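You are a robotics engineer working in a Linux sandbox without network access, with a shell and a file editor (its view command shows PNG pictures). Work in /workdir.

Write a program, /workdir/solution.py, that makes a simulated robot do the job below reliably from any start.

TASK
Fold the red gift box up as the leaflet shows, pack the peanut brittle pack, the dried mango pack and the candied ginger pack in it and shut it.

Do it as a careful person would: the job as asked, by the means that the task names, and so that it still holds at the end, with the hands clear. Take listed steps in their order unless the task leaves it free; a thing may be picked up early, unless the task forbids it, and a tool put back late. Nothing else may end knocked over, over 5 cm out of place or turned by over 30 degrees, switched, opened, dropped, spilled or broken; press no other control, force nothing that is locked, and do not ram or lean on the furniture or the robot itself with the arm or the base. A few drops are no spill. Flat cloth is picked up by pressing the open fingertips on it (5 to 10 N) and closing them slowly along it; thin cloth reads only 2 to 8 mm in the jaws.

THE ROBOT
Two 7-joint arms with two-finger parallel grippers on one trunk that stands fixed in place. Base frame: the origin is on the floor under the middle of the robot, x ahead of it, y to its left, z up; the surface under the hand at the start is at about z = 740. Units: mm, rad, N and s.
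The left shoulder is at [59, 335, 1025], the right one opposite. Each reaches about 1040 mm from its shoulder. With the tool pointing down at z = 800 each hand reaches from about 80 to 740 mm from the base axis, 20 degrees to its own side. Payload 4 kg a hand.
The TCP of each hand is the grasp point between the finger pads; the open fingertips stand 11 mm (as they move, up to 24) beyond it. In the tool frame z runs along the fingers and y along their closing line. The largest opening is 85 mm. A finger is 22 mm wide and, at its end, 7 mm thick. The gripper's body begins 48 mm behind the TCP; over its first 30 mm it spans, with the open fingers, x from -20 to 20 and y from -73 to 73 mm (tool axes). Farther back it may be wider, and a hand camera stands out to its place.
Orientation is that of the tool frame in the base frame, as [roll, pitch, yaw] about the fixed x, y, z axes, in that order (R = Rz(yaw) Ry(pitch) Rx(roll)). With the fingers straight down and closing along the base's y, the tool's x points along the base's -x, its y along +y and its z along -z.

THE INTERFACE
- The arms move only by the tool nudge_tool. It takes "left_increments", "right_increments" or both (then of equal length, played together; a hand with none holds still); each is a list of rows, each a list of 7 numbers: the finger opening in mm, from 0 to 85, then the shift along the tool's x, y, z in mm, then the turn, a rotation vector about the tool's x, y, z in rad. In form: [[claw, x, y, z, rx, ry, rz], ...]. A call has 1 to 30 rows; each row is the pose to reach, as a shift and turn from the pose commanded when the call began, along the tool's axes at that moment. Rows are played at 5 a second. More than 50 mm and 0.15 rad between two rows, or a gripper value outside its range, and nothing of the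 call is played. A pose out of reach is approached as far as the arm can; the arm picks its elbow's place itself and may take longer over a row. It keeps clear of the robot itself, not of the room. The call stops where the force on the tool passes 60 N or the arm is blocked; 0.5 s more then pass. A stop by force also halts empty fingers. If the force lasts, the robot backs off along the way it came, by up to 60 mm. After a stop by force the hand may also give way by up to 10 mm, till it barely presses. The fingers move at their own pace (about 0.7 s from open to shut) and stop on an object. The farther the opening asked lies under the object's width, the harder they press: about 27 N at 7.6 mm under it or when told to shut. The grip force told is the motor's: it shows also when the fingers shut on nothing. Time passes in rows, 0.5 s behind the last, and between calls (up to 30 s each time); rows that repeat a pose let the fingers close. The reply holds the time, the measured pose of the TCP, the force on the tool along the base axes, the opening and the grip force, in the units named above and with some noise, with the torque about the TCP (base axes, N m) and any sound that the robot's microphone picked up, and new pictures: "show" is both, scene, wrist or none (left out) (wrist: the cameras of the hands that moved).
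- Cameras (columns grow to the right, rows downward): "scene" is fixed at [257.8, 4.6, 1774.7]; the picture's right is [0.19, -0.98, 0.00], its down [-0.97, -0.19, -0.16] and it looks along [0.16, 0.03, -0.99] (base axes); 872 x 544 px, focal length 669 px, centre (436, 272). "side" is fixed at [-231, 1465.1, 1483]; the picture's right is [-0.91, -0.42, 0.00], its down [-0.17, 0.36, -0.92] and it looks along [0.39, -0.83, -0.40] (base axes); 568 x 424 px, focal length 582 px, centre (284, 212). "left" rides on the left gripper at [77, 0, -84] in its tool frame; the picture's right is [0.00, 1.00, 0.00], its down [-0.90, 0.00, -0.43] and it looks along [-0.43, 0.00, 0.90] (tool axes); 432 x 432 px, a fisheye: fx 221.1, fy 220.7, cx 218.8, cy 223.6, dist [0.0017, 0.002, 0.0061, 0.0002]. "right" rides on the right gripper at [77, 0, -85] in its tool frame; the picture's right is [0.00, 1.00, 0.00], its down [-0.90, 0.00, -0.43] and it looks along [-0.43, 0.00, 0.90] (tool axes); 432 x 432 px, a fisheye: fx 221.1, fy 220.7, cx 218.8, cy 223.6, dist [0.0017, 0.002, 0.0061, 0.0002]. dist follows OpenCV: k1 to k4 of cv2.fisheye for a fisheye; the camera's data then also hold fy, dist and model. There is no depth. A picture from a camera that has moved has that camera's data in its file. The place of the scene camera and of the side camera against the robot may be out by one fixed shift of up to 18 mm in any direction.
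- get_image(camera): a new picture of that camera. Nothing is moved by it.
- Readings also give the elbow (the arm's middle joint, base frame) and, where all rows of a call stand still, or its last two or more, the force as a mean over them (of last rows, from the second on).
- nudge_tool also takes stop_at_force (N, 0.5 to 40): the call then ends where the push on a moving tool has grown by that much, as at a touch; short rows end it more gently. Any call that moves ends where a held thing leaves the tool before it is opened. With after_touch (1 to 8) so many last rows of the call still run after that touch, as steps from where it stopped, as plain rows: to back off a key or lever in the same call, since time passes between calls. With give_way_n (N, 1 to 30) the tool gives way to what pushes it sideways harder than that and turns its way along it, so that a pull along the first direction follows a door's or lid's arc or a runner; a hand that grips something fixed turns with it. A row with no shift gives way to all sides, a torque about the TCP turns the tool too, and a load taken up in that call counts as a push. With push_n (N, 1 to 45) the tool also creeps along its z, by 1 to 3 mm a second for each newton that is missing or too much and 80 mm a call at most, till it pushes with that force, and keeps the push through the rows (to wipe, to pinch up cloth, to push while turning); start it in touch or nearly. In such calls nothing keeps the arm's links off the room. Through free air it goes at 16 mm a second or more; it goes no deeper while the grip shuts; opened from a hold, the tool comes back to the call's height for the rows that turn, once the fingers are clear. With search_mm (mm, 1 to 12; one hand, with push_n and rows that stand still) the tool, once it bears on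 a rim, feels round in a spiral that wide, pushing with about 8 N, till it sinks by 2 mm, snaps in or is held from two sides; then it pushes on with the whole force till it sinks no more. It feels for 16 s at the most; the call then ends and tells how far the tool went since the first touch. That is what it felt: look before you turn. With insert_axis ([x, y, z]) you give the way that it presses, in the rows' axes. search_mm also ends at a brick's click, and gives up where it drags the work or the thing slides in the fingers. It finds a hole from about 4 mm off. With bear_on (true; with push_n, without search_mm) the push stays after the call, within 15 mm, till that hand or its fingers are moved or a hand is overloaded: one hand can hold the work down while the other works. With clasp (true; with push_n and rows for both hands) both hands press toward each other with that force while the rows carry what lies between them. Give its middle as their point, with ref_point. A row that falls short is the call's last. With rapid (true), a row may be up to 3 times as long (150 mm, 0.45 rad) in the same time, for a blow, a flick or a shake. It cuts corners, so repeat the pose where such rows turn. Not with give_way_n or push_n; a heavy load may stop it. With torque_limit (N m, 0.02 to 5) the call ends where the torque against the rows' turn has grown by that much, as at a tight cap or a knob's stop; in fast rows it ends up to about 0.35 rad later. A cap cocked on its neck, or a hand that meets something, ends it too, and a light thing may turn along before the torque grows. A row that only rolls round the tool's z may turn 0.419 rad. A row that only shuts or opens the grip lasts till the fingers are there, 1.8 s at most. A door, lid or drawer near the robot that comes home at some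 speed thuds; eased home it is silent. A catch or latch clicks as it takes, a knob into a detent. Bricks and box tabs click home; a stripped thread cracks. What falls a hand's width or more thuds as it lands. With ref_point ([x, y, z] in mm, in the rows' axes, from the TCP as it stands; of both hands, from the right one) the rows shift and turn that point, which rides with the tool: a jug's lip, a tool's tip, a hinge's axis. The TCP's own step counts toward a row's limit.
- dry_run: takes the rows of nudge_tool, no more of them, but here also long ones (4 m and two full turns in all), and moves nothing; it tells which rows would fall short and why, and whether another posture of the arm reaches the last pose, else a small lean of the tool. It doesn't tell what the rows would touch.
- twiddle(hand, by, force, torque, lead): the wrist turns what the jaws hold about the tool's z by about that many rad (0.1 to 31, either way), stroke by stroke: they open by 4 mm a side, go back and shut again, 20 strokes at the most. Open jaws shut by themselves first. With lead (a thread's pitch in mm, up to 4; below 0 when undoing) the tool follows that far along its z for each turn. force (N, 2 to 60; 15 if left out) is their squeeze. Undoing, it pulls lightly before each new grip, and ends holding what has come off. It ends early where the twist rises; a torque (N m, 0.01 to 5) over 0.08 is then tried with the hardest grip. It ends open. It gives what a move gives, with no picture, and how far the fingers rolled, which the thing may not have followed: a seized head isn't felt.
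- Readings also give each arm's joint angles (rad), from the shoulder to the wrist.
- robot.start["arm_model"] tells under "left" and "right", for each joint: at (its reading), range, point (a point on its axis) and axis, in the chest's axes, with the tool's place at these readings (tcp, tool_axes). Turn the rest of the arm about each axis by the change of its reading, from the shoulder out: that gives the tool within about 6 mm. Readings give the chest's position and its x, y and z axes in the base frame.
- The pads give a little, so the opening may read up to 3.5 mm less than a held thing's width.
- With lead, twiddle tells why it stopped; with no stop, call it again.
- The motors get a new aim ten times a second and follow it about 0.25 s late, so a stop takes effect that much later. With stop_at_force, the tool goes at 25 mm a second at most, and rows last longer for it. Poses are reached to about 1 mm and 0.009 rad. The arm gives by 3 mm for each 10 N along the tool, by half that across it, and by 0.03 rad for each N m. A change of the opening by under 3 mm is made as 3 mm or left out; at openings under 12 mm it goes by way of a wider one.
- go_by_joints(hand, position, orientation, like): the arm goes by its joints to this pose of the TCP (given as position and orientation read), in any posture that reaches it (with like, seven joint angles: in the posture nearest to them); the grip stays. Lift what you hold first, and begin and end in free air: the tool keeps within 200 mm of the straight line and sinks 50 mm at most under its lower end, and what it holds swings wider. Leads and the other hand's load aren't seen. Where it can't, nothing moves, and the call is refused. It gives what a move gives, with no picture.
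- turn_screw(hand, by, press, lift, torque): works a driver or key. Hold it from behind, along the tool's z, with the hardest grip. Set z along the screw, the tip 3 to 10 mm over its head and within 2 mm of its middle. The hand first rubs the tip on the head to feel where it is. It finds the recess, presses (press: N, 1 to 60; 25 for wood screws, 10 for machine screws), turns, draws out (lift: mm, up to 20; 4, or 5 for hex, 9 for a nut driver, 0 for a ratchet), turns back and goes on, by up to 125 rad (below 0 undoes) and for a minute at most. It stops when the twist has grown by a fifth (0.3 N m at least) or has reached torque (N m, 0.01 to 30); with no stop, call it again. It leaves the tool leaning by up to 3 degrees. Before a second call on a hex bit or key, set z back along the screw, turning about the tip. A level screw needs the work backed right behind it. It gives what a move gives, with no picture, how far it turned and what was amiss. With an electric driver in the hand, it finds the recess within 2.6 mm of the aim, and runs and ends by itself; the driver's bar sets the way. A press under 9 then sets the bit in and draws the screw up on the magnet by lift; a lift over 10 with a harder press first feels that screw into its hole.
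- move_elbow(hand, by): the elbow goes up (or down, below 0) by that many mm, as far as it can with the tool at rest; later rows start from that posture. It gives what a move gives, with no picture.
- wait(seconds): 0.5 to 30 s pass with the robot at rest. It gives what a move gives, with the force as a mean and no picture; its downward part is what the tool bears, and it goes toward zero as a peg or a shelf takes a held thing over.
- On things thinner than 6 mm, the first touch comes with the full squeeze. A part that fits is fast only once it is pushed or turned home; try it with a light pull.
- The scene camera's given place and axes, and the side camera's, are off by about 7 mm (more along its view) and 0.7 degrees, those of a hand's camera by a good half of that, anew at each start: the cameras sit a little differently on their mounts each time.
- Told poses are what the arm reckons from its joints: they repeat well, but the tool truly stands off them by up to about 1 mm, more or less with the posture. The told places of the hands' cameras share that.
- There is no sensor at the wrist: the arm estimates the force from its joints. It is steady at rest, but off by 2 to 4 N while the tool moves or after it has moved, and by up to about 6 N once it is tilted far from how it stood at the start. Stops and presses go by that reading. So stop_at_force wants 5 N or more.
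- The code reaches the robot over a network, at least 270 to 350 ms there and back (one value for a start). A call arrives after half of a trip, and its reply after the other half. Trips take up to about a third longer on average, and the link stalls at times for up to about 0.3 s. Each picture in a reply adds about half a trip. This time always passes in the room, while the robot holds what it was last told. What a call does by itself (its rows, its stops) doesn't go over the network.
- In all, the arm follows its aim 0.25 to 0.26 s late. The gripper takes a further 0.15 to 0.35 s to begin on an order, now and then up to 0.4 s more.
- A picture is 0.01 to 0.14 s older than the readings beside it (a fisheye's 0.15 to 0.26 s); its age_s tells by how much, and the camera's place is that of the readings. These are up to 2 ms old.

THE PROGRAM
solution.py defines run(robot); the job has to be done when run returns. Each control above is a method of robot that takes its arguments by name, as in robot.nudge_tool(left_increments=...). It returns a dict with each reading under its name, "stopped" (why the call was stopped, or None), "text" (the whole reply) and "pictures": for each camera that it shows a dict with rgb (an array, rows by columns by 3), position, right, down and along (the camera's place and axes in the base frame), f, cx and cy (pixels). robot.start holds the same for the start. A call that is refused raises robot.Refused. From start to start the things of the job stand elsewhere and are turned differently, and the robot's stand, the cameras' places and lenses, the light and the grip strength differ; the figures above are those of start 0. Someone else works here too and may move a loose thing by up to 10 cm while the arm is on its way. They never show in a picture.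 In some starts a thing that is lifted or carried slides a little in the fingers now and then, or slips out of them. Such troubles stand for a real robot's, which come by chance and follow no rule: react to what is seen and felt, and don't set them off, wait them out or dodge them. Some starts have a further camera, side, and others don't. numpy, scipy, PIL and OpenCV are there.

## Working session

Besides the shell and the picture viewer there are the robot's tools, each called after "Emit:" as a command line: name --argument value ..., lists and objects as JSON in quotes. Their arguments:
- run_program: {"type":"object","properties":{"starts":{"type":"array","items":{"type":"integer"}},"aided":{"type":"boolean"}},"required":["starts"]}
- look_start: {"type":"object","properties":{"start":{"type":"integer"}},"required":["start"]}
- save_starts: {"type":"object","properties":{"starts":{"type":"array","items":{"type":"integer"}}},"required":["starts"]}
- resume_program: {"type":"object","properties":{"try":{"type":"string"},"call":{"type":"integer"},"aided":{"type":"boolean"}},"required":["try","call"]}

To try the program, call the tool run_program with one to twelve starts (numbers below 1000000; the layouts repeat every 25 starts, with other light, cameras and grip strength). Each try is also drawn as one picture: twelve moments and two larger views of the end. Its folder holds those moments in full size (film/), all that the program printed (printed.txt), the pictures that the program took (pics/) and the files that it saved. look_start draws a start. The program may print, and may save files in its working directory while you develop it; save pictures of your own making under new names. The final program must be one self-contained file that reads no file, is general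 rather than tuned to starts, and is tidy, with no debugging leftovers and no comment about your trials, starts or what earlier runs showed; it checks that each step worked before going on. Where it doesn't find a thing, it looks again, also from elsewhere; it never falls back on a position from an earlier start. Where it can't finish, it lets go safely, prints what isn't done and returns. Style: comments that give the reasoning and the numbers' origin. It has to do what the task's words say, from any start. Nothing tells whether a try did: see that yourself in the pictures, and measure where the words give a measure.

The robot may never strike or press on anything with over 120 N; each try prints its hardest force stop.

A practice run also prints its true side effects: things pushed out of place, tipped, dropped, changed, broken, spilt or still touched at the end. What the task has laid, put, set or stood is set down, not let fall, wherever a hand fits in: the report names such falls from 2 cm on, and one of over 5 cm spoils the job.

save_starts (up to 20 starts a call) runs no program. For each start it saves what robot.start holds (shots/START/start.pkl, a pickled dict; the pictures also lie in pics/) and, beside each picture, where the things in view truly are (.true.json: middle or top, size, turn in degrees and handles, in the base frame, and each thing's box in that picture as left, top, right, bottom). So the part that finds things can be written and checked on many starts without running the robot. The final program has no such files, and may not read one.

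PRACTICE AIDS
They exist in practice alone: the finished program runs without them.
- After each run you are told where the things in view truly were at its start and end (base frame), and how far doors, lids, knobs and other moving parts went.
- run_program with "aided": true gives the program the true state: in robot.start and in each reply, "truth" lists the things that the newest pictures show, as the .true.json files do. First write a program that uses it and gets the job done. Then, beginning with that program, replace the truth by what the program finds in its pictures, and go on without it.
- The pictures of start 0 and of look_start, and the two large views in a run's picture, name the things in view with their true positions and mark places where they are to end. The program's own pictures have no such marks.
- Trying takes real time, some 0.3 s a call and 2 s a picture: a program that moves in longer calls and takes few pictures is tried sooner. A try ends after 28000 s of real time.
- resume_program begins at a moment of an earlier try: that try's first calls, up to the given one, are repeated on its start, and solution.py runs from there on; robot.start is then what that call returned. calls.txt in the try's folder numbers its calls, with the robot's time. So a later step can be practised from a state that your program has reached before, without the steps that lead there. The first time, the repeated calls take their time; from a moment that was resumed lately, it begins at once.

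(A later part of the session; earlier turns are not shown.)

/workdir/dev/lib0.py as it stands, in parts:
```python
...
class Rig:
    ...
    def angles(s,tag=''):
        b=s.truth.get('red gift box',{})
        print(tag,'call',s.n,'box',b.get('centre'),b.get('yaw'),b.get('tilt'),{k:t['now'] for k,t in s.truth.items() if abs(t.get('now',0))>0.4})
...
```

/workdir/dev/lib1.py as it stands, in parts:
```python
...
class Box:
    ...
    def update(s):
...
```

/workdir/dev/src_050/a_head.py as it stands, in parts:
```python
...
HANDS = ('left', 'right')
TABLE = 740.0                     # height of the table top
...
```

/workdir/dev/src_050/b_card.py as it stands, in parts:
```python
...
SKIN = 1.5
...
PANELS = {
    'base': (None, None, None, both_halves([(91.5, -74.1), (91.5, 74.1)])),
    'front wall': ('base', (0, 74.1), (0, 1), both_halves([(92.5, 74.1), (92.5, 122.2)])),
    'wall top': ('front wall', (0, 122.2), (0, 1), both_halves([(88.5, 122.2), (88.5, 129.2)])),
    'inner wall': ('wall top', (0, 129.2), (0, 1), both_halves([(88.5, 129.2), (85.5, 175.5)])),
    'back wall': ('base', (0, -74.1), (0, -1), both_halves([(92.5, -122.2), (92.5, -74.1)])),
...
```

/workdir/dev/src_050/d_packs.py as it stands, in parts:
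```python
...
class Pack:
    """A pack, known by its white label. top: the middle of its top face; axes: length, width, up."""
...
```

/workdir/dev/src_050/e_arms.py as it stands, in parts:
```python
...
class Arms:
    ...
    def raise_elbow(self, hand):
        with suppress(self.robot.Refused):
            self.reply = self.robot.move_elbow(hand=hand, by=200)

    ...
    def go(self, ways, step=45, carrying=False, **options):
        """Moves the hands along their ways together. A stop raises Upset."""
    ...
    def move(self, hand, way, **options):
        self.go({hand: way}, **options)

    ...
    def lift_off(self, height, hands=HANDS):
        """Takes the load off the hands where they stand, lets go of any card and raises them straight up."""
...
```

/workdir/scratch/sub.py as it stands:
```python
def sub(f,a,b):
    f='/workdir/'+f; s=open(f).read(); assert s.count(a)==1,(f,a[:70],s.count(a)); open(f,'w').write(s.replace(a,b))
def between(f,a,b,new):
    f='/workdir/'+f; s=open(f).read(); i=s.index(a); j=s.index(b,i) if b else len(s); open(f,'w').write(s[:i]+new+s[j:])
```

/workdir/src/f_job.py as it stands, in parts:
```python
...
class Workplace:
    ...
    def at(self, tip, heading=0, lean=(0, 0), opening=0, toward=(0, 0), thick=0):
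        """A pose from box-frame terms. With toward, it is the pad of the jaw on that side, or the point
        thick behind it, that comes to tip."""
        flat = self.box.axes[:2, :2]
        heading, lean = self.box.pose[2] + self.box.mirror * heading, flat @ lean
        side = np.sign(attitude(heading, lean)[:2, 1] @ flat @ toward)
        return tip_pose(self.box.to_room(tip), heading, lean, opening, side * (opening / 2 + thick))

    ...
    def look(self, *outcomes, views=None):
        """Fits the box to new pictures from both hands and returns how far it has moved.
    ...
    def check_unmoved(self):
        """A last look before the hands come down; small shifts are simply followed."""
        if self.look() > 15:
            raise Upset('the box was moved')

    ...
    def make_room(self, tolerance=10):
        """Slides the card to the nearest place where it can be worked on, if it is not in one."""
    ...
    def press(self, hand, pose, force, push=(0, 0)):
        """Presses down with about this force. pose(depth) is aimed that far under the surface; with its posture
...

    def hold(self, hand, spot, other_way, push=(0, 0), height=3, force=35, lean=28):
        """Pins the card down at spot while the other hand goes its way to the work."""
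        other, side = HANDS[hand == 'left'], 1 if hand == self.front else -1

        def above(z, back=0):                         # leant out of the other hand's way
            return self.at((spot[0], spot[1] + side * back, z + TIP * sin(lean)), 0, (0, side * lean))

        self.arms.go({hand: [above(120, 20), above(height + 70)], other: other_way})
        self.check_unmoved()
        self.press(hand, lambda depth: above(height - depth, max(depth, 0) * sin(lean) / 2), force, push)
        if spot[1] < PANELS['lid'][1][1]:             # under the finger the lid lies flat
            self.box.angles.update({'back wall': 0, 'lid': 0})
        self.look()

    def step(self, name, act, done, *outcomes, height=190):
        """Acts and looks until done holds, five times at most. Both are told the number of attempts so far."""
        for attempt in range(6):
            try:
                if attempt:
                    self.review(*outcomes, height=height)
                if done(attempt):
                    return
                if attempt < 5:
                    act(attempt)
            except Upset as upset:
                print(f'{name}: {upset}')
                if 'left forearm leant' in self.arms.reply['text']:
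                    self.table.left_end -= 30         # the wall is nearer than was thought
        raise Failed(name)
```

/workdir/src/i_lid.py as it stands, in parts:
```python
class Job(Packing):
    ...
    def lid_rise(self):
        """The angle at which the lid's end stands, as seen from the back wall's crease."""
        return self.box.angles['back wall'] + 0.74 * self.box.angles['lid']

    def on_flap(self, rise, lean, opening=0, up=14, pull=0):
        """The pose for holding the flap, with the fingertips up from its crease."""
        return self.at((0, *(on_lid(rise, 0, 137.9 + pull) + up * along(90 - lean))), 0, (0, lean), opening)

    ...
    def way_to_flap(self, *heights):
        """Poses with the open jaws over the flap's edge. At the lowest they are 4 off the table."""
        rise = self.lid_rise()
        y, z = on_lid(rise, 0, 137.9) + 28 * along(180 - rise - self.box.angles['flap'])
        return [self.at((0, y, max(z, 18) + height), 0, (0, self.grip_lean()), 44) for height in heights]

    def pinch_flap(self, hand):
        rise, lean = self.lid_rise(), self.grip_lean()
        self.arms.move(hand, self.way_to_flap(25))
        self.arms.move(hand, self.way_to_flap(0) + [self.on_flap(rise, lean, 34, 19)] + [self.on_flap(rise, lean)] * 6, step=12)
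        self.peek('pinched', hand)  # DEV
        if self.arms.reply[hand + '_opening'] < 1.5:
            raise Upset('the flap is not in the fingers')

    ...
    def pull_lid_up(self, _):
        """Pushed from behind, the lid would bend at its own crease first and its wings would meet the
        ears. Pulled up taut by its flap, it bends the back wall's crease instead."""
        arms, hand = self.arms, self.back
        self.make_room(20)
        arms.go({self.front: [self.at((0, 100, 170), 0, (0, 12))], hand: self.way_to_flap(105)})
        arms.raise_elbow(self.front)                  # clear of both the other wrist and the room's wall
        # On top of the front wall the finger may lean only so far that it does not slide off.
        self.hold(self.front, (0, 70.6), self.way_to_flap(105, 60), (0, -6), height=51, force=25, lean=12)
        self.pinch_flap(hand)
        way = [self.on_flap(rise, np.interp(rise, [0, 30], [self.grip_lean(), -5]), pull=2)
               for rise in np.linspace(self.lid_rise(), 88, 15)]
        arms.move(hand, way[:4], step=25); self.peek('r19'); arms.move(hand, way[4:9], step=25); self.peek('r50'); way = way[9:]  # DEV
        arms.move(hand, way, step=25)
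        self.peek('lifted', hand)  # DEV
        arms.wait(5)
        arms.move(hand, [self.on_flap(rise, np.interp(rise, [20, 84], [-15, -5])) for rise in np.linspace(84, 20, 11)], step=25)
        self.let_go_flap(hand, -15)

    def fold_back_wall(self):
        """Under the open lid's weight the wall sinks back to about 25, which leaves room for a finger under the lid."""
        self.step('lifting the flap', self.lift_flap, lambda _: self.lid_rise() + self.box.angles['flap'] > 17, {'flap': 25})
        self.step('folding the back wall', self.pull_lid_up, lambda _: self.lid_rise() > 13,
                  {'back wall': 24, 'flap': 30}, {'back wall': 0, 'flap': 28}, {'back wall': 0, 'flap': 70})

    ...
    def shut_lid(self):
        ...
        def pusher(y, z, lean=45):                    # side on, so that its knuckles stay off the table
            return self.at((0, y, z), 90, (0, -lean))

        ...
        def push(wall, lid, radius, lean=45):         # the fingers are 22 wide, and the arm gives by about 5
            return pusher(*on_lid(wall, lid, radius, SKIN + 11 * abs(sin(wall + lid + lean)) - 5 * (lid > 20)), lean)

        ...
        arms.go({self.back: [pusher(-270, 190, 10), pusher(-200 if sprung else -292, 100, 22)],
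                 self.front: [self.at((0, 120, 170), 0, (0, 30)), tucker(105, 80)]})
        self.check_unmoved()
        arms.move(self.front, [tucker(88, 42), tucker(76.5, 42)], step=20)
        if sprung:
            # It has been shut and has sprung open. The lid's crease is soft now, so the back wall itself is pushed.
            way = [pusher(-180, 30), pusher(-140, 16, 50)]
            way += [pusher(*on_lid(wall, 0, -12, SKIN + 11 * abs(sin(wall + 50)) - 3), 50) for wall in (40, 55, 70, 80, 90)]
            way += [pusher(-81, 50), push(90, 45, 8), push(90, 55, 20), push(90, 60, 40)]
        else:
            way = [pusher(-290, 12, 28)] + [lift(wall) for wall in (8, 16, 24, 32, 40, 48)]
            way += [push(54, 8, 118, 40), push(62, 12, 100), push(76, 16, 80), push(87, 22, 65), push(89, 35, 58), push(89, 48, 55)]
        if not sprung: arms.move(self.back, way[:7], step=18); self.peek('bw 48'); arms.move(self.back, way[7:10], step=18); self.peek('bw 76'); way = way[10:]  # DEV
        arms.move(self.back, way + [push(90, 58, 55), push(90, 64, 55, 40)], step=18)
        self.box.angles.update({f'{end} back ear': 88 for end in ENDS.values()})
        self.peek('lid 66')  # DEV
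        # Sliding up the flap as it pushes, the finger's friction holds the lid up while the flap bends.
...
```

```bash
cd /workdir; for s in 79 80 68 88; do echo "# $s"; awk '/^placed/{p=1}p' runs/053_start$s/log.txt | grep -E 'pinched|r19|r50|lifted|fold|bw=[0-9]+/' | cut -c1-130 | head -12; done; echo; grep -h lifted runs/050_*/log.txt runs/047_*/log.txt runs/044_*/log.txt | cut -c1-120; grep -h 'bw 76' runs/050_*/log.txt runs/047_*/log.txt | sed 's/.*)//' | tr '\n' ';'
```

```text
# 79
  . pinched c291 e [-0.2  0.9  0.2] tilt 0 ('F', [1, 4, 3], [1, 2, -1]) fl=59 wt=88
  . r19 c294 e [-0.2  0.6 -0.1] tilt 1 ('F', [0, 0, 21], [2, -5, 14]) ('F', [0, 6, 1], [1, 2, -2]) fl=55 L=9
  . r50 c297 e [-0.3  0.3 -0. ] tilt 3 ('F', [0, 1, 22], [2, -5, 14]) ('F', [-1, 0, 1], [1, 1, -1]) fl=30 L=23
  . lifted c300 e [-0.3  0.3 -0. ] tilt 1 ('F', [0, 0, 1], [1, 1, -1]) fl=-7 L=18
 c307 t582 cost0.02 mv1 e0.0,0.4 bw=23/19 L=0/6
 c329 t625 cost0.01 mv2 e-0.4,0.5 bw=6/4 Fwg=96/93
 c351 t668 cost0.01 mv6 e-0.8,0.2,0.2 bw=6/4 Nwg=98/95
  . pinched c366 e [-0.3  0.3 -0. ] tilt 0 ('F', [0, 5, 2], [1, 3, -1]) fl=53 L=6 Fwg=93 Nwg=95
  . r19 c369 e [-0.3  0.3 -0. ] tilt 1 ('F', [1, -2, 18], [1, -6, 13]) ('F', [2, 6, 0], [1, 3, -2]) 
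  . r50 c372 e [-0.3  0.3 -0. ] tilt 2 ('F', [1, 1, 19], [1, -5, 14]) ('F', [1, 0, -1], [1, 1, -1]) fl=29 L=12
  . lifted c375 e [-0.4 -0.  -0.3] tilt 2 ('F', [4, 1, -1], [1, 2, -1]) fl=-6 L=14
 c382 t711 cost0.01 mv1 e-0.6,0.2 bw=25/21 L=0/5
# 80
  . pinched c303 e [-1.7  2.7  0.4] tilt 0 ('F', [2, 0, 6], [0, 2, 1]) fl=59
  . r19 c306 e [-1.6  1.1  0.1] tilt 2 ('F', [-1, -2, 25], [3, 0, 10]) ('F', [0, 2, 0], [-1, 1, -1]) fl=57 L=8
  . r50 c309 e [-1.6  1.1  0.1] tilt 2 ('F', [-1, -3, 25], [3, 0, 10]) ('F', [-1, -2, 1], [-1, 0, -1]) fl=31 L=26
  . lifted c312 e [-1.6  1.1  0.1] tilt 1 ('F', [-3, -2, 0], [-2, 0, 0]) fl=-8
 c319 t623 cost0.01 mv2 e-0.8,0.2,0.3 bw=21/16 L=0/8
 c341 t669 cost0.01 mv2 e-0.4,-0.4 bw=7/4 Fwg=98/94
 c363 t714 cost0.01 mv2 e-1.4,-0.2 bw=7/4 Nwg=98/96
  . pinched c378 e [-1.4  1.1  0.2] tilt 0 ('F', [1, 1, 3], [0, 3, 0]) fl=56 L=8 Fwg=94 Nwg=96
  . r19 c381 e [-2.1  0.1  0. ] tilt 2 ('F', [0, -4, 23], [4, 0, 10]) ('F', [-1, 3, -1], [0, 1, -2]) 
  . r50 c384 e [-2.1  0.1  0. ] tilt 2 ('F', [0, -3, 23], [4, 0, 10]) ('F', [0, -1, 0], [-1, -1, -2]) fl=28 L=18
  . lifted c387 e [-1.4  1.1  0.2] tilt 2 ('F', [0, -3, 1], [-1, -1, -2]) fl=-7 L=20
 c394 t761 cost0.01 mv2 e-0.9,-0.0 bw=24/20 L=0/5
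# 68
  . pinched c292 e [-0.   0.8  0.1] tilt 0 ('F', [1, 4, -2], [1, 3, 0]) fl=57 L=2
  . r19 c295 e [ 0.   0.2 -0.2] tilt 3 ('F', [-2, 1, 23], [2, 0, 10]) ('F', [0, 3, -5], [0, 1, 0]) fl=55 L=8
  . r50 c298 e [ 0.1 -0.1 -0.4] tilt 4 ('F', [-2, 3, 24], [3, 1, 10]) ('F', [1, -1, -4], [0, 0, 0]) fl=30 L=24
  . lifted c301 e [ 0.1 -0.1 -0.4] tilt 3 ('F', [0, -1, -3], [1, 0, -1]) fl=-9
 c308 t590 cost0.02 mv2 e-0.5,0.7 bw=24/19 L=0/7
 c330 t636 cost0.01 mv1 e-1.2,0.6 bw=8/4 Fwg=97/93
 c352 t680 cost0.01 mv2 e-0.1,0.0 bw=8/4 Nwg=96/93
  . pinched c367 e [-0.4  1.1 -0.1] tilt 0 ('F', [0, 4, -1], [0, 2, 0]) fl=51 L=7 Nwg=93 Fwg=93
  . r19 c370 e [-0.2  0.1 -0.1] tilt 2 ('F', [0, -1, 24], [2, -1, 10]) ('F', [0, 5, -4], [-1, 1, 0]) fl=54 L=9
  . r50 c373 e [-0.2  0.1 -0.1] tilt 3 ('F', [0, 0, 24], [2, 0, 10]) ('F', [1, 0, -3], [-1, 0, -1]) fl=28 L=19
  . lifted c376 e [-0.3  0.4 -0.4] tilt 3 ('F', [2, -1, -4], [0, 1, 0]) fl=-8
 c383 t723 cost0.01 mv2 e-1.1,0.0 bw=25/20 L=0/5
# 88
  . pinched c324 e [-0.   0.7  0.2] tilt 0 ('F', [2, 1, 0], [0, 2, 0]) fl=58 L=2
  . r19 c327 e [-0.1  0.4 -0. ] tilt 3 ('F', [0, 0, 23], [3, -3, 14]) ('F', [2, 5, -3], [-1, 3, -1]) fl=55 L=8
  . r50 c330 e [ 0.2 -0.   0.5] tilt 4 ('F', [0, 1, 23], [3, -3, 14]) ('F', [-1, -2, -2], [0, -1, 0]) fl=31 L=22
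  . lifted c333 e [ 0.2 -0.   0.5] tilt 3 ('F', [-3, 0, -2], [-1, -1, 0]) fl=-7 L=17
 c340 t656 cost0.01 mv2 e-0.1,1.1 bw=24/21 L=0/5
 c361 t700 cost0.01 mv3 e-0.5,1.0 bw=6/4 Fwg=97/93
 c382 t744 cost0.01 mv3 e-0.4,0.3,0.4 bw=6/4 Nwg=97/94
  . pinched c397 e [0.2 0.2 0. ] tilt 0 ('F', [2, 0, -2], [0, 1, 0]) fl=54 L=6 Nwg=94 Fwg=93
  . r19 c400 e [ 0.1 -0.1  0.1] tilt 1 ('F', [-1, -2, 26], [3, -6, 17]) ('F', [-1, 4, -2], [-1, 2, -1]) 
  . r50 c403 e [ 0.4 -0.2  0.1] tilt 2 ('F', [-2, -1, 26], [3, -5, 17]) ('F', [-1, -1, 0], [0, -1, 0]) fl=29 L=13
  . lifted c406 e [ 0.4 -0.2  0.1] tilt 1 ('F', [-1, -1, -2], [0, 0, 0]) fl=-6
 c413 t789 cost0.01 mv2 e0.6,1.0 bw=23/20 L=0/4

  . lifted c351 e [-0.7 -1.5 -0.6] tilt 1 ('F', [0, -3, -6], [0, 0, 0]) fl=-5 bw=82 Fbe=89 Nbe=89
  . lifted c371 e [ 0.3 -2.2  0.1] tilt 1 ('F', [-2, -1, -10], [0, 0, -1]) fl=-5 wt=88 bw=83 Fbe=89 Nbe=89
  . lifted c360 e [ 1.  -0.  -0.4] tilt 1 ('F', [2, -4, -5], [0, 0, 0]) fl=-4 bw=82 Nbe=89 Fbe=89
  . lifted c350 e [-0.5  0.6 -0.3] tilt 0 ('F', [3, 1, -12], [0, 0, -4]) fl=-4 bw=84 Nbe=89 Fbe=89
  . lifted c389 e [-0.5 -1.2 -0.2] tilt 1 ('F', [3, -3, -10], [0, -1, -1]) fl=-4 bw=83 Fbe=89 Nbe=89
  . lifted c367 e [-1.  -0.8 -0.2] tilt 1 ('F', [2, -2, -7], [-1, -1, -1]) fl=-4 bw=82 Fbe=89 Nbe=89
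  . lifted c348 e [ 0.6 -0.7  0.1] tilt 1 ('F', [-2, -2, -8], [0, 0, -1]) fl=-5 wt=88 bw=82 Fbe=89 Nbe=89
  . lifted c384 e [-0.  -0.8 -0.4] tilt 1 ('F', [3, -4, -8], [0, 0, -1]) fl=-4 wt=89 bw=83 Fbe=89 Nbe=89
  . lifted c350 e [-0.1  0.8  0. ] tilt 1 ('F', [-3, -1, -11], [-1, 0, -1]) fl=-4 bw=82 Fbe=89 Nbe=89 L=6
  . lifted c348 e [-0.8  0.1  0.1] tilt 0 ('F', [-1, -1, -7], [0, 0, -2]) fl=-4 wt=88 bw=84 Fbe=89 Nbe=89
  . lifted c430 e [ 0.5 -1.6 -0.2] tilt 1 ('F', [-1, 1, -9], [0, 0, 0]) fl=-5 iw=86 wt=93 bw=83 Fbe=89 Nbe=89
  . lifted c349 e [ 0.3 -0.6 -0.2] tilt 1 ('F', [2, -2, -7], [-1, -1, -1]) fl=-4 wt=92 bw=82 Nbe=89 Fbe=89
  . lifted c378 e [ 0.3 -0.2 -0.2] tilt 1 ('F', [0, -3, -7], [-1, 1, -1]) fl=-4 bw=83 Fbe=89 Nbe=89
  . lifted c349 e [ 0.4  0.8 -0.3] tilt 0 ('F', [0, -2, -5], [0, 0, -1]) fl=-4 bw=82 Nbe=89 Fbe=89
  . lifted c542 e [-0.2 -0.9 -0.3] tilt 1 ('F', [-2, 0, -13], [0, 0, -1]) fl=-4 iw=88 wt=91 bw=83 Fbe=89 Nbe=89
  . lifted c386 e [-0.6 -1.3  0. ] tilt 1 ('F', [-1, 0, -13], [0, 0, 0]) fl=-4 bw=84 Fbe=89 Nbe=89
  . lifted c413 e [ 0.2 -0.9 -0.5] tilt 1 ('F', [0, -2, -13], [0, 0, -1]) fl=-4 bw=84 Fbe=89 Nbe=89
  . lifted c379 e [ 1.6  0.2 -0.5] tilt 0 ('F', [2, -3, -7], [0, -1, -1]) fl=-4 bw=83 Nbe=89 Fbe=89
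  . lifted c392 e [ 1.2 -0.9 -0.8] tilt 1 ('F', [3, 0, -10], [0, -1, -2]) fl=-4 wt=88 bw=83 Nbe=89 Fbe=89
  . lifted c349 e [ 0.2 -0.8 -0.3] tilt 1 ('F', [0, -3, -10], [0, -1, -3]) fl=-4 wt=85 bw=82 Nbe=89 Fbe=89
  . lifted c380 e [ 0.9 -1.4 -0.6] tilt 1 ('F', [3, 0, -10], [0, -1, -2]) fl=-4 bw=83 Nbe=89 Fbe=89
  . lifted c378 e [ 0.9 -4.1 -0.5] tilt 1 ('F', [1, -2, -6], [0, 0, -1]) fl=-5 bw=83 Nbe=89 Fbe=89
  . lifted c373 e [-0.3 -0.8 -0.1] tilt 0 ('F', [1, -2, -10], [0, 1, -5]) fl=-4 bw=84 Fbe=89 Nbe=89
 L=7 bw=82; L=7 bw=82; L=7 bw=82; L=7 bw=82; L=7 bw=81; L=7 bw=81; L=7 bw=82; L=7 bw=82; L=7 bw=81; L=7 bw=82; L=7 bw=81; L=7 bw=82; L=7 bw=81; L=8 bw=81; L=7 bw=81; L=7 bw=82;
```

```bash
cd /workdir; cp dev/src_050/f_job.py src/f_job.py; cat > /tmp/e.py <<'E'
from sub import *
between('src/f_job.py','    def hold(self, hand, spot','    def step(self','''    def holder(self, hand, spot, z):
        """The pose of a finger that pins spot down. It leans by 28 degrees, out of the other hand's way."""
        return self.at((*spot, z + 3), 0, (0, 28 if hand == self.front else -28))

    def pin(self, hand, spot, height, force, push=(0, 0)):
        back = np.array([0, 1 if hand == self.front else -1]) / 4       # the leaning arm gives inward as well
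        self.press(hand, lambda depth: self.holder(hand, spot + back * max(depth, 0), height - depth), force, push)

    def hold(self, hand, spot, other_way, push):
        """Pins the card down at spot while the other hand goes its way to the work."""
        outside = np.add(spot, (0, 20 if hand == self.front else -20))
        self.arms.go({hand: [self.holder(hand, outside, 120), self.holder(hand, spot, 73)], HANDS[hand == 'left']: other_way})
        self.check_unmoved()
        self.pin(hand, spot, 3, 35, push)
        if spot[1] < PANELS['lid'][1][1]:             # under the finger the lid lies flat
            self.box.angles.update({'back wall': 0, 'lid': 0})
        self.look()

''')
between('src/i_lid.py','        self.make_room(20)\n        arms.go({self.front','        way = [self.on_flap(rise, np.interp(rise, [0, 30]','''        self.make_room(20)
        arms.go({self.front: [self.holder(self.front, (0, 60), 170)], hand: self.way_to_flap(105)})
        arms.raise_elbow(self.front)                  # clear of both the other wrist and the room's wall
        # The lid is pinned while the jaws close, or it would ride up in them and the pull would not be true.
        self.hold(self.front, (0, -148), self.way_to_flap(105, 85), (0, 4))
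        self.pinch_flap(hand)
        arms.lift_off(TABLE + 95, [self.front])
        arms.move(self.front, [self.holder(self.front, (0, -15), 70)])
        self.pin(self.front, (0, -15), 2 * SKIN + Pack.HEIGHT, 12)      # lightly, as it is on the middle pack
''')
sub('src/i_lid.py',"pull=2)","pull=3)")
sub('src/i_lid.py','''lambda _: self.lid_rise() > 13,
                  {'back wall': 24, 'flap': 30}, {'back wall': 0, 'flap': 28}, {'back wall': 0, 'flap': 70})''','''lambda _: self.box.angles['back wall'] > 11,
                  {'back wall': 24, 'lid': 0, 'flap': 30}, {'back wall': 4, 'lid': 22, 'flap': 22},
                  {'back wall': 2, 'lid': 0, 'flap': 30}, {'back wall': 2, 'lid': 0, 'flap': 70})''')
between('src/i_lid.py',"            way += [pusher(-81, 50), push(90, 45, 8)","        else:","            way += [pusher(-88, 45), pusher(-88, 75), push(90, 45, 55)]      # round the wall's top corner\n")
E
PYTHONPATH=scratch python3 /tmp/e.py; grep -n 'self.hold(' src/*.py | cut -c1-150; scratch/build.sh dev none; timeout 280 python3 scratch/mock.py 2 | tail -3; grep -h fold_back_wall runs/053_*/cks.txt
```

```text
src/g_fold.py:39:        self.hold(HANDS[hand == 'left'], spot, [pad(length + 8, 130), pad(length + 8, 105)], -9 * out)
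src/g_fold.py:100:                self.hold(holder, spot, [finger(todo[0], -62, 120), finger(todo[0], -62, 90)], (0, -4 * sy))
src/g_fold.py:116:        self.hold(self.back, (0, -48), [pad(58, 120), pad(58, 90)], (0, -8))
src/g_fold.py:204:            self.hold(self.back, (0, -48), [self.at((35, 180, 140), 0, (0, 30), 50)], (0, -8))
src/i_lid.py:40:        self.hold(self.front, (0, -148), [pad(47, 130), pad(47, 105)], (0, 9))
src/i_lid.py:52:        self.hold(self.front, (0, -148), self.way_to_flap(105, 85), (0, 4))
1544 solution.py
end c454 t815 elbow (0, 'wait') end 785.0

t 814.8999999999996 {}
fold_back_wall 258 t516
fold_back_wall 269 t524
fold_back_wall 257 t507
fold_back_wall 269 t545
fold_back_wall 290 t578
fold_back_wall 277 t546
```

```bash
cd /workdir; ls; wc -l src/*.py; cat scratch/build.sh; ls runs | tail -20
```

```text
__pycache__
dev
pics
runs
scratch
shots
solution.py
src
start0
   37 src/a_head.py
   57 src/b_card.py
  158 src/c_vision.py
  206 src/d_packs.py
  143 src/e_arms.py
  234 src/f_job.py
  217 src/g_fold.py
  196 src/h_pack.py
  190 src/i_lid.py
 1438 total
#!/bin/bash
# usage: build.sh final | build.sh dev [until] [run step]
cd /workdir
if [ "$1" = final ]; then cat src/*.py | grep -v "# DEV$" > solution.py
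else R=None; [ -n "$3" ] && R="('$3','$4')"; { cat src/*.py; echo "UNTIL='$2'; RESUME=$R"; cat dev/wrap.py; } > solution.py; fi
python3 -c "import ast;ast.parse(open('solution.py').read())" && wc -l solution.py
047_start43
047_start48
048_start5
049_start5
050_start52
050_start53
050_start54
050_start59
050_start61
050_start63
050_start66
050_start73
051_start52
052_start52
053_start68
053_start71
053_start79
053_start80
053_start88
053_start98
```

```bash
cd /workdir; cat src/i_lid.py
```

```text
class Job(Packing):
    """The lid, and the whole job."""

    def lid_rise(self):
        """The angle at which the lid's end stands, as seen from the back wall's crease."""
        return self.box.angles['back wall'] + 0.74 * self.box.angles['lid']

    def on_flap(self, rise, lean, opening=0, up=14, pull=0):
        """The pose for holding the flap, with the fingertips up from its crease."""
        return self.at((0, *(on_lid(rise, 0, 137.9 + pull) + up * along(90 - lean))), 0, (0, lean), opening)

    def grip_lean(self):
        """The hand leans outward with a flap that lies low, so that its outer jaw gets under the edge."""
        return np.clip(self.lid_rise() + self.box.angles['flap'] - 60, -30, -10)

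    def way_to_flap(self, *heights):
        """Poses with the open jaws over the flap's edge. At the lowest they are 4 off the table."""
        rise = self.lid_rise()
        y, z = on_lid(rise, 0, 137.9) + 28 * along(180 - rise - self.box.angles['flap'])
        return [self.at((0, y, max(z, 18) + height), 0, (0, self.grip_lean()), 44) for height in heights]

    def pinch_flap(self, hand):
        rise, lean = self.lid_rise(), self.grip_lean()
        self.arms.move(hand, self.way_to_flap(25))
        self.arms.move(hand, self.way_to_flap(0) + [self.on_flap(rise, lean, 34, 19)] + [self.on_flap(rise, lean)] * 6, step=12)
        self.peek('pinched', hand)  # DEV
        if self.arms.reply[hand + '_opening'] < 1.5:
            raise Upset('the flap is not in the fingers')

    def let_go_flap(self, hand, lean):
        self.arms.move(hand, [self.on_flap(16, lean, opening) for opening in (0, 8, 8, 15, 15, 30, 30, 60, 60)]
                       + [self.on_flap(16, lean, 60, 80)], step=25)

    def lift_flap(self, attempt):
        """Bends the flap just enough to serve as a handle."""
        pad = self.pad(np.array([0, -260.1]), np.array([0, -1]), 0)
        self.make_room()
        self.hold(self.front, (0, -148), [pad(47, 130), pad(47, 105)], (0, 9))
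        self.arms.move(self.back, [pad(47, 15)])
        self.lift_edge(self.back, pad, 39, attempt, to=65)

    def pull_lid_up(self, _):
        """Pushed from behind, the lid would bend at its own crease first and its wings would meet the
        ears. Pulled up taut by its flap, it bends the back wall's crease instead."""
        arms, hand = self.arms, self.back
        self.make_room(20)
        arms.go({self.front: [self.holder(self.front, (0, 60), 170)], hand: self.way_to_flap(105)})
        arms.raise_elbow(self.front)                  # clear of both the other wrist and the room's wall
        # The lid is pinned while the jaws close, or it would ride up in them and the pull would not be true.
        self.hold(self.front, (0, -148), self.way_to_flap(105, 85), (0, 4))
        self.pinch_flap(hand)
        arms.lift_off(TABLE + 95, [self.front])
        arms.move(self.front, [self.holder(self.front, (0, -15), 70)])
        self.pin(self.front, (0, -15), 2 * SKIN + Pack.HEIGHT, 12)      # lightly, as it is on the middle pack
        way = [self.on_flap(rise, np.interp(rise, [0, 30], [self.grip_lean(), -5]), pull=3)
               for rise in np.linspace(self.lid_rise(), 88, 15)]
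        arms.move(hand, way[:4], step=25); self.peek('r19'); arms.move(hand, way[4:9], step=25); self.peek('r50'); way = way[9:]  # DEV
        arms.move(hand, way, step=25)
        self.peek('lifted', hand)  # DEV
        arms.wait(5)
        arms.move(hand, [self.on_flap(rise, np.interp(rise, [20, 84], [-15, -5])) for rise in np.linspace(84, 20, 11)], step=25)
        self.let_go_flap(hand, -15)

    def fold_back_wall(self):
        """Under the open lid's weight the wall sinks back to about 25, which leaves room for a finger under the lid."""
        self.step('lifting the flap', self.lift_flap, lambda _: self.lid_rise() + self.box.angles['flap'] > 17, {'flap': 25})
        self.step('folding the back wall', self.pull_lid_up, lambda _: self.box.angles['back wall'] > 11,
                  {'back wall': 24, 'lid': 0, 'flap': 30}, {'back wall': 4, 'lid': 22, 'flap': 22},
                  {'back wall': 2, 'lid': 0, 'flap': 30}, {'back wall': 2, 'lid': 0, 'flap': 70})

    def fold_wings(self):
        """The wings are left just past square, to pass inside the sides."""
        for sx, end in ENDS.items():
            name = end + ' wing'

            def act(attempt):
                self.make_room()
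                again = attempt > 0 and self.box.angles[name] > 74
                self.fold_panel(name, self.back, (sx * 87, -192), -90, (-sx * 50, -190), 40, 170 + 5 * again, attempt, 2 + 3 * again)

            # After three attempts a springy crease will take no more; 8 short of the mark still does.
            self.step('folding the ' + name, act, lambda attempts: self.box.angles[name] > 89 - 8 * (attempts > 2),
                      {name: 96, 'back wall': 6}, {name: 35, 'back wall': 6})

    def tip_flap(self, _):
        """Pinning the lid down would undo the back wall's fold, so the flap is gripped and tipped over to 130.
        The hand has to lean far for that, which only the left one can."""
        arms, ends = self.arms, self.box.to_room([(0, 0, 0), (0, -255, 0)])
        arms.go({'left': self.way_to_flap(105, 60), 'right': [np.array([400, ends[:, 1].min() - 380, 980, 0, 0, 0, 0])]})
        self.check_unmoved()
        self.pinch_flap('left')
        arms.move('left', [self.on_flap(*pose) for pose in np.linspace((self.lid_rise(), self.grip_lean()), (14, 54), 12)])
        self.peek('refolded', 'left')  # DEV
        arms.wait(4)
        arms.move('left', [self.on_flap(15, lean) for lean in np.linspace(46, 2, 7)])
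        self.let_go_flap('left', 0)

    def fold_flap(self):
        """The flap is left at about 75, short of square: its spring against the inner wall keeps the lid shut."""
        self.fold_back_wall()                         # pinning the lid for the wings has laid it flat again
        self.step('folding the flap', self.tip_flap, lambda _: self.box.angles['flap'] > 57,
                  {'back wall': 18, 'flap': 72}, {'back wall': 20, 'flap': 32})

    def shut_lid(self):
        """The back finger pushes the lid over. The front finger first keeps the box from sliding, then guides
        the flap in behind the inner wall."""
        arms = self.arms

        def pusher(y, z, lean=45):                    # side on, so that its knuckles stay off the table
            return self.at((0, y, z), 90, (0, -lean))

        def lift(wall):                               # the fingers' side, 12 above their tips, under the lid's end
            return pusher(*(on_lid(wall, 0, 138, SKIN) + 12 * along(-55) - 11 * along(35)), 35)

        def push(wall, lid, radius, lean=45):         # the fingers are 22 wide, and the arm gives by about 5
            return pusher(*on_lid(wall, lid, radius, SKIN + 11 * abs(sin(wall + lid + lean)) - 5 * (lid > 20)), lean)

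        def tucker(y, z):                             # (y, z) of the fingertip's corner
            return self.at((0, y - 2.5, z), 0, (0, 45), 0, (0, -1), TIP)

        sprung = self.box.angles['lid'] >= 30
        arms.go({self.back: [pusher(-270, 190, 10), pusher(-200 if sprung else -292, 100, 22)],
                 self.front: [self.at((0, 120, 170), 0, (0, 30)), tucker(105, 80)]})
        self.check_unmoved()
        arms.move(self.front, [tucker(88, 42), tucker(76.5, 42)], step=20)
        if sprung:
            # It has been shut and has sprung open. The lid's crease is soft now, so the back wall itself is pushed.
            way = [pusher(-180, 30), pusher(-140, 16, 50)]
            way += [pusher(*on_lid(wall, 0, -12, SKIN + 11 * abs(sin(wall + 50)) - 3), 50) for wall in (40, 55, 70, 80, 90)]
            way += [pusher(-88, 45), pusher(-88, 75), push(90, 45, 55)]      # round the wall's top corner
        else:
            way = [pusher(-290, 12, 28)] + [lift(wall) for wall in (8, 16, 24, 32, 40, 48)]
            way += [push(54, 8, 118, 40), push(62, 12, 100), push(76, 16, 80), push(87, 22, 65), push(89, 35, 58), push(89, 48, 55)]
        if not sprung: arms.move(self.back, way[:7], step=18); self.peek('bw 48'); arms.move(self.back, way[7:10], step=18); self.peek('bw 76'); way = way[10:]  # DEV
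        arms.move(self.back, way + [push(90, 58, 55), push(90, 64, 55, 40)], step=18)
        self.box.angles.update({f'{end} back ear': 88 for end in ENDS.values()})
        self.peek('lid 66')  # DEV
        # Sliding up the flap as it pushes, the finger's friction holds the lid up while the flap bends.
        arms.move(self.front, [tucker(100, 46), tucker(100, 84), tucker(70, 83), tucker(58, 85)], step=10)
        self.peek('tucked')  # DEV
        # The fingertip then stays just over the wall top and overhangs it, and the flap slides down past it.
        arms.go({self.back: [push(90, lid, 55, 40) for lid in (66, 68, 70, 72, 75, 78, 80, 82, 82)],
                 self.front: [tucker(*spot) for spot in ((58, 81), (58, 76), (58, 71), (58.5, 66), (59, 62), (60, 62),
                                                         (61, 62), (62, 62), (62, 62))]})
        self.peek('lowered')  # DEV
        arms.move(self.front, [tucker(72, 63), tucker(92, 63), tucker(92, 42), tucker(76.5, 42)], step=10)
        self.peek('entered')  # DEV
        arms.move(self.back, [push(90, lid, radius, 35) for lid, radius in
                              ((86, 55), (88, 55), (87, 70), (87, 95), (90, 95), (93, 95), (95, 95), (95, 95))], step=10)
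        self.peek('home')  # DEV
        arms.wait(5)
        arms.go({self.back: [push(90, lid, 95, 35) for lid in (92, 90, 88, 85, 82, 78, 72, 60)],
                 self.front: [tucker(76.5, 42)] * 5 + [tucker(85, 42), tucker(100, 50)]})

    def close_box(self):
        def act(_):
            if self.box.angles['lid'] < 30:
                self.fold_flap()                      # nothing is done unless an attempt has spoilt a fold
            self.shut_lid()

        def shut(_):
            if self.box.angles['back wall'] + self.box.angles['lid'] < 160:
                return False
            self.stand_back(60, 170, 25)              # only from low down does a gap show over the walls
            self.look({'back wall': 89, 'lid': 91}, {'back wall': 87, 'lid': 82})
            return self.box.angles['back wall'] + self.box.angles['lid'] > 175

        self.step('shutting the lid', act, shut, {'back wall': 88, 'lid': 90, 'flap': 90},
                  {'back wall': 84, 'lid': 72, 'flap': 90}, {'back wall': 78, 'lid': 55, 'flap': 65},
                  {'back wall': 52, 'lid': 50, 'flap': 60}, {'back wall': 18, 'lid': 5, 'flap': 65}, height=280)

    def steps(self):
        return (self.survey, self.fold_sides, self.fold_ears, self.fold_front_wall, self.pack,
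                self.fold_back_wall, self.fold_wings, self.fold_flap, self.close_box)


def run(robot):
    job = Job(robot)
    todo = list(job.steps())
    try:
        while todo:
            todo[0]()
            todo.pop(0)
    except (Failed, Upset, robot.Refused) as reason:
        print(f'Stopped at {reason}. Not done:', ', '.join(step.__name__.replace('_', ' ') for step in todo))
    for clear_hands in (job.put_down, lambda: job.arms.lift_off(TABLE + 200)):
        with suppress(Upset, robot.Refused):
            clear_hands()
```

```bash
cd /workdir; cat src/a_head.py src/b_card.py src/c_vision.py
```

```text
"""Folds the red gift box, packs the three packs into it and shuts it. Units: mm, N, degrees."""
import re
from contextlib import suppress

import cv2
import numpy as np
from scipy.optimize import least_squares
from scipy.spatial.transform import Rotation

HANDS = ('left', 'right')
TABLE = 740.0                     # height of the table top
UP = np.array([0.0, 0.0, 1.0])


class Upset(Exception):
    """A move was stopped or things are not as they were seen: look again and begin the step anew."""


class Failed(Exception):
    """A step did not work, even when it was tried again."""


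def sin(angle):
    return np.sin(np.radians(angle))


def cos(angle):
    return np.cos(np.radians(angle))


def turn(axis, angle):
    return Rotation.from_rotvec(np.radians(angle) * np.asarray(axis, float)).as_matrix()


def wrap(angle, period=360):
    return (angle + period / 2) % period - period / 2


# ---------------------------------------------------------------------------- the card
# Box frame: origin on the table under the middle of the base, x away from the robot, y toward
# the front wall (the lid lies at -y). The sizes are measured on the flat blank; it is 3 thick
# and bends about its mid-plane.
SKIN = 1.5


def both_halves(half):
    """Outline of a panel that is symmetric in x, from its corners at x > 0."""
    return half + [(-x, y) for x, y in half[::-1]]


# name: parent, a point of its crease, the direction in which it lies from there, convex outline
PANELS = {
    'base': (None, None, None, both_halves([(91.5, -74.1), (91.5, 74.1)])),
    'front wall': ('base', (0, 74.1), (0, 1), both_halves([(92.5, 74.1), (92.5, 122.2)])),
    'wall top': ('front wall', (0, 122.2), (0, 1), both_halves([(88.5, 122.2), (88.5, 129.2)])),
    'inner wall': ('wall top', (0, 129.2), (0, 1), both_halves([(88.5, 129.2), (85.5, 175.5)])),
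    'back wall': ('base', (0, -74.1), (0, -1), both_halves([(92.5, -122.2), (92.5, -74.1)])),
    'lid': ('back wall', (0, -122.2), (0, -1), both_halves([(87.5, -260.1), (87.5, -122.2)])),
    'flap': ('lid', (0, -260.1), (0, -1), both_halves([(70, -299), (82, -260.1)])),
}
ENDS = {1: 'far', -1: 'near'}
for _sx, _end in ENDS.items():
    for _name, _parent, _hinge, _out, _outline in (
            ('side', 'base', (91.5, 0), (1, 0), [(91.5, -70.8), (139.7, -70.8), (139.7, 70.8), (91.5, 70.8)]),
            ('front ear', _end + ' side', (0, 70.8), (0, 1),
             [(94.5, 70.8), (137.5, 70.8), (137.5, 111), (127, 131), (94.5, 131)]),
            ('back ear', _end + ' side', (0, -70.8), (0, -1),
             [(94.5, -126), (127, -126), (137.5, -106), (137.5, -70.8), (94.5, -70.8)]),
            ('wing', 'lid', (87, 0), (1, 0),
             [(87, -252), (127, -238), (127, -172), (120, -155), (110, -140), (100, -131), (87, -128)])):
        PANELS[_end + ' ' + _name] = (_parent, (_sx * _hinge[0], _hinge[1]), (_sx * _out[0], _out[1]),
                                      [(_sx * x, y) for x, y in _outline])
CREASES = [name for name in PANELS if name != 'base']
# Extra corners along the last edge give every outline seven, so that all fit into one array.
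OUTLINES = {name: np.r_[p[3][:-1], np.linspace(p[3][-1], p[3][0], 8 - len(p[3]), endpoint=False)]
            for name, p in PANELS.items()}


def folded(angles):
    """Corners of both faces of every panel in the box frame, with the creases at these angles."""
    place, faces = {None: (np.eye(3), np.zeros(3))}, []
    for name, (parent, hinge, out, _) in PANELS.items():
        rotation, shift = place[parent]
        if parent:
            x, y = out
            c, s = cos(angles[name]) - 1, sin(angles[name])
            bend = np.array([[1 + c * x * x, 0, -s * x], [0, 1 + c * y * y, -s * y], [s * x, s * y, 1 + c]])
            pivot = np.array([*hinge, SKIN])
            rotation, shift = rotation @ bend, shift + rotation @ (pivot - bend @ pivot)
        place[name] = rotation, shift
        flat = OUTLINES[name] @ rotation[:, :2].T + shift
        faces += [flat, flat + 2 * SKIN * rotation[:, 2]]
    return np.array(faces)


# ---------------------------------------------------------------------------- seeing
class View:
    """A hand camera's picture, sorted into red card and green table."""

    def __init__(self, picture, mount):
        self.picture, self.mount = picture, mount      # mount: the camera's error, shared by its views
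        self.rgb = picture['rgb'].astype(np.float32)
        # The cameras darken the darks; with 60 added, colour ratios are about the same in light and shade.
        r, g, b = np.moveaxis(cv2.GaussianBlur(self.rgb, (0, 0), 0.7) + 60, 2, 0)
        warm, blue = np.log(r / g), np.log(b / g)
        # The card has warm 0.45 to 0.85 and blue -0.2 to 0; the limits on blue shut out pink and orange things.
        self.red = (warm > 0.35) & (blue > -0.27) & (blue < 0.03)
        self.green = (warm < -0.06) & (blue < -0.03)
        if self.green.any():      # under a colour cast grey things pass too, but most of it is table
            self.green &= np.hypot(warm - np.median(warm[self.green]), blue - np.median(blue[self.green])) < 0.08
        # The card's cut edges are brown.
        self.card = (cv2.dilate(self.red.astype(np.uint8), np.ones((13, 13))) > 0) & (warm > 0.05) & (blue < 0.03)
        # Whatever else is bright, and white to orange, may be a pack.
        self.wrapper = cv2.medianBlur(((warm > -0.04) & (r > 160) & ~self.red).astype(np.uint8), 5)
        self.edge = self.rays(self.edge_pixels(r - g))
        self.inside, self.outside = (self.rays(self.samples(mask)) for mask in (self.red, self.green))

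    def edge_pixels(self, signal):
        """Where card meets table: halfway between the two colours as they are close by."""
        middle, both = 0, True
        for mask in (self.card, self.green):
            core = cv2.erode(mask.astype(np.float32), np.ones((3, 3)))
            weight = cv2.blur(core, (9, 9))
            middle = middle + cv2.blur(signal * core, (9, 9)) / np.maximum(weight, 1e-3) / 2
            both = both & (weight > 0.1)
        level = np.where(both, signal - middle, np.nan)
        found = []
        for step, a, b in (((1, 0), level[:, :-1], level[:, 1:]), ((0, 1), level[:-1], level[1:])):
            v, u = np.nonzero(a * b < 0)
            found.append(np.c_[u, v] + np.outer(a[v, u] / (a[v, u] - b[v, u]), step))
        found = np.concatenate(found)
        return found[::len(found) // 400 + 1]

    @staticmethod
    def samples(mask, step=12):
        v, u = np.nonzero(cv2.erode(mask.astype(np.uint8), np.ones((7, 7)))[::step, ::step])
        return np.c_[u, v] * float(step)

    def distort(self, angle):
        return angle * np.polyval([*self.picture['dist'][::-1], 1], angle ** 2)

    def rays(self, pixels):
        p = self.picture
        xy = (pixels - [p['cx'], p['cy']]) / [p['f'], p['fy']]
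        radius, table = np.linalg.norm(xy, axis=1) + 1e-9, np.linspace(0, 1.6, 400)
        angle = np.interp(radius, self.distort(table), table)
        return np.c_[xy * (np.sin(angle) / radius)[:, None], np.cos(angle)]

    def to_camera(self, points):
        p = self.picture
        told = (points - p['position']) @ np.array([p['right'], p['down'], p['along']]).T
        return (told - self.mount[:3]) @ turn(self.mount[3:], 1)

    def pixels(self, points):
        p, c = self.picture, self.to_camera(points)
        radius = np.hypot(c[..., 0], c[..., 1]) + 1e-9
        scale = self.distort(np.arctan2(radius, c[..., 2])) / radius
        return c[..., :2] * scale[..., None] * [p['f'], p['fy']] + [p['cx'], p['cy']]

    def sample(self, image, points):
        """What image (as large as the picture) holds at a grid of points in the room."""
        return cv2.remap(image.astype(np.float32), self.pixels(points).astype(np.float32), None, cv2.INTER_LINEAR)

    def off_outline(self, faces, rays):
        """How many pixels each ray passes outside (+) or inside (-) the outline of these faces."""
        corners = self.to_camera(faces)
        normals = np.cross(corners, np.roll(corners, -1, axis=1))
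        normals /= np.linalg.norm(normals, axis=2, keepdims=True) + 1e-9
        normals *= -np.sign((normals[:, :1] * corners.mean(1, keepdims=True)).sum(2, keepdims=True))
        return (normals @ rays.T).max(1).min(0) * self.picture['f']

    def misfit(self, faces):
        """Edges must lie on the outline, red inside it and green outside."""
        off = self.off_outline(faces, np.concatenate([self.edge, self.inside, self.outside]))
        edge, red, green = np.split(off, np.cumsum([len(self.edge), len(self.inside)]))
        return np.r_[edge, np.maximum(red, 0), np.minimum(green, 0)]


class Box:
    """Where the box stands and how far each crease is bent."""

    def __init__(self, x, y, yaw, mirror=1, angles=None):
        # The blank is symmetric, so one with its lid to the left is taken as the mirror image.
        self.pose, self.mirror = np.array([x, y, yaw], float), mirror
        self.angles = dict(angles or dict.fromkeys(CREASES, 0.0))

    def copy(self):
        return Box(*self.pose, self.mirror, self.angles)

    @property
    def axes(self):
        return turn(UP, self.pose[2]) * [1, self.mirror, 1]

    def to_room(self, points):
        return np.asarray(points, float) @ self.axes.T + [*self.pose[:2], TABLE]

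    def from_room(self, points):
        return (np.asarray(points, float) - [*self.pose[:2], TABLE]) @ self.axes

    def misfit(self, views):
        faces = self.to_room(folded(self.angles))
        return np.concatenate([view.misfit(faces) for view in views])

    def cost(self, views):
        """Mean misfit, of which a wholly wrong sample gives 1."""
        return np.minimum(self.misfit(views) ** 2 / 9, 1).mean()

    def fitted(self, views, creases=(), mounts=(), scales=(8, 2, 0.7)):
        """A copy moved to match the views. The named creases and the given camera mounts are fitted too."""
        box = self.copy()
        first = np.concatenate([self.pose, [self.angles[c] for c in creases], np.zeros(6 * len(mounts))])
        # How far each value may be off beforehand; it only matters for what the views leave open.
        spread = np.concatenate([[5, 5, 3], [8] * len(creases), [1.5, 1.5, 1.5, 0.15, 0.15, 0.15] * len(mounts)])

        def residuals(change, scale):
            values = first + change * spread
            box.pose = values[:3]
            box.angles.update(zip(creases, values[3:]))
            for mount, error in zip(mounts, values[3 + len(creases):].reshape(-1, 6)):
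                mount[:] = error
            off = box.misfit(views)
            # Cauchy weights: stray red (the leaflet's drawings) and stray edges count for little.
            return np.r_[np.sign(off) * scale * np.sqrt(np.log1p((off / scale) ** 2)), change - 1]

        first, change = first - spread, np.ones(len(first))      # counting from 1 gives the solver a scale
        for scale in scales:
            change = least_squares(residuals, change, args=(scale,), method='lm', ftol=1e-3, diff_step=1e-3).x
        residuals(change, 1)
        return box


def on_plane(view, rays, height):
    """Where rays meet a level plane; those that point upward are left out."""
    origin = view.to_camera(np.zeros(3))
    axes = view.to_camera(np.eye(3)) - origin
    eye, directions = -axes @ origin, rays @ axes.T
    directions = directions[directions[:, 2] < -0.2]
    return eye + directions * ((height - eye[2]) / directions[:, 2:])


def search_box(views, guesses):
    """The best fit to be had from these guesses, each laid over the red that the views show."""
    seen = np.concatenate([on_plane(view, view.edge, TABLE) for view in views])
    if len(seen) < 50:
        return None
    tries = []
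    for guess in guesses:
        box = guess.copy()
        box.pose[:2] += seen[:, :2].mean(0) - box.to_room(folded(box.angles)).mean((0, 1))[:2]
        tries.append(box.fitted(views, scales=(20, 5)))
    return min(tries, key=lambda box: box.cost(views)).fitted(views)
```

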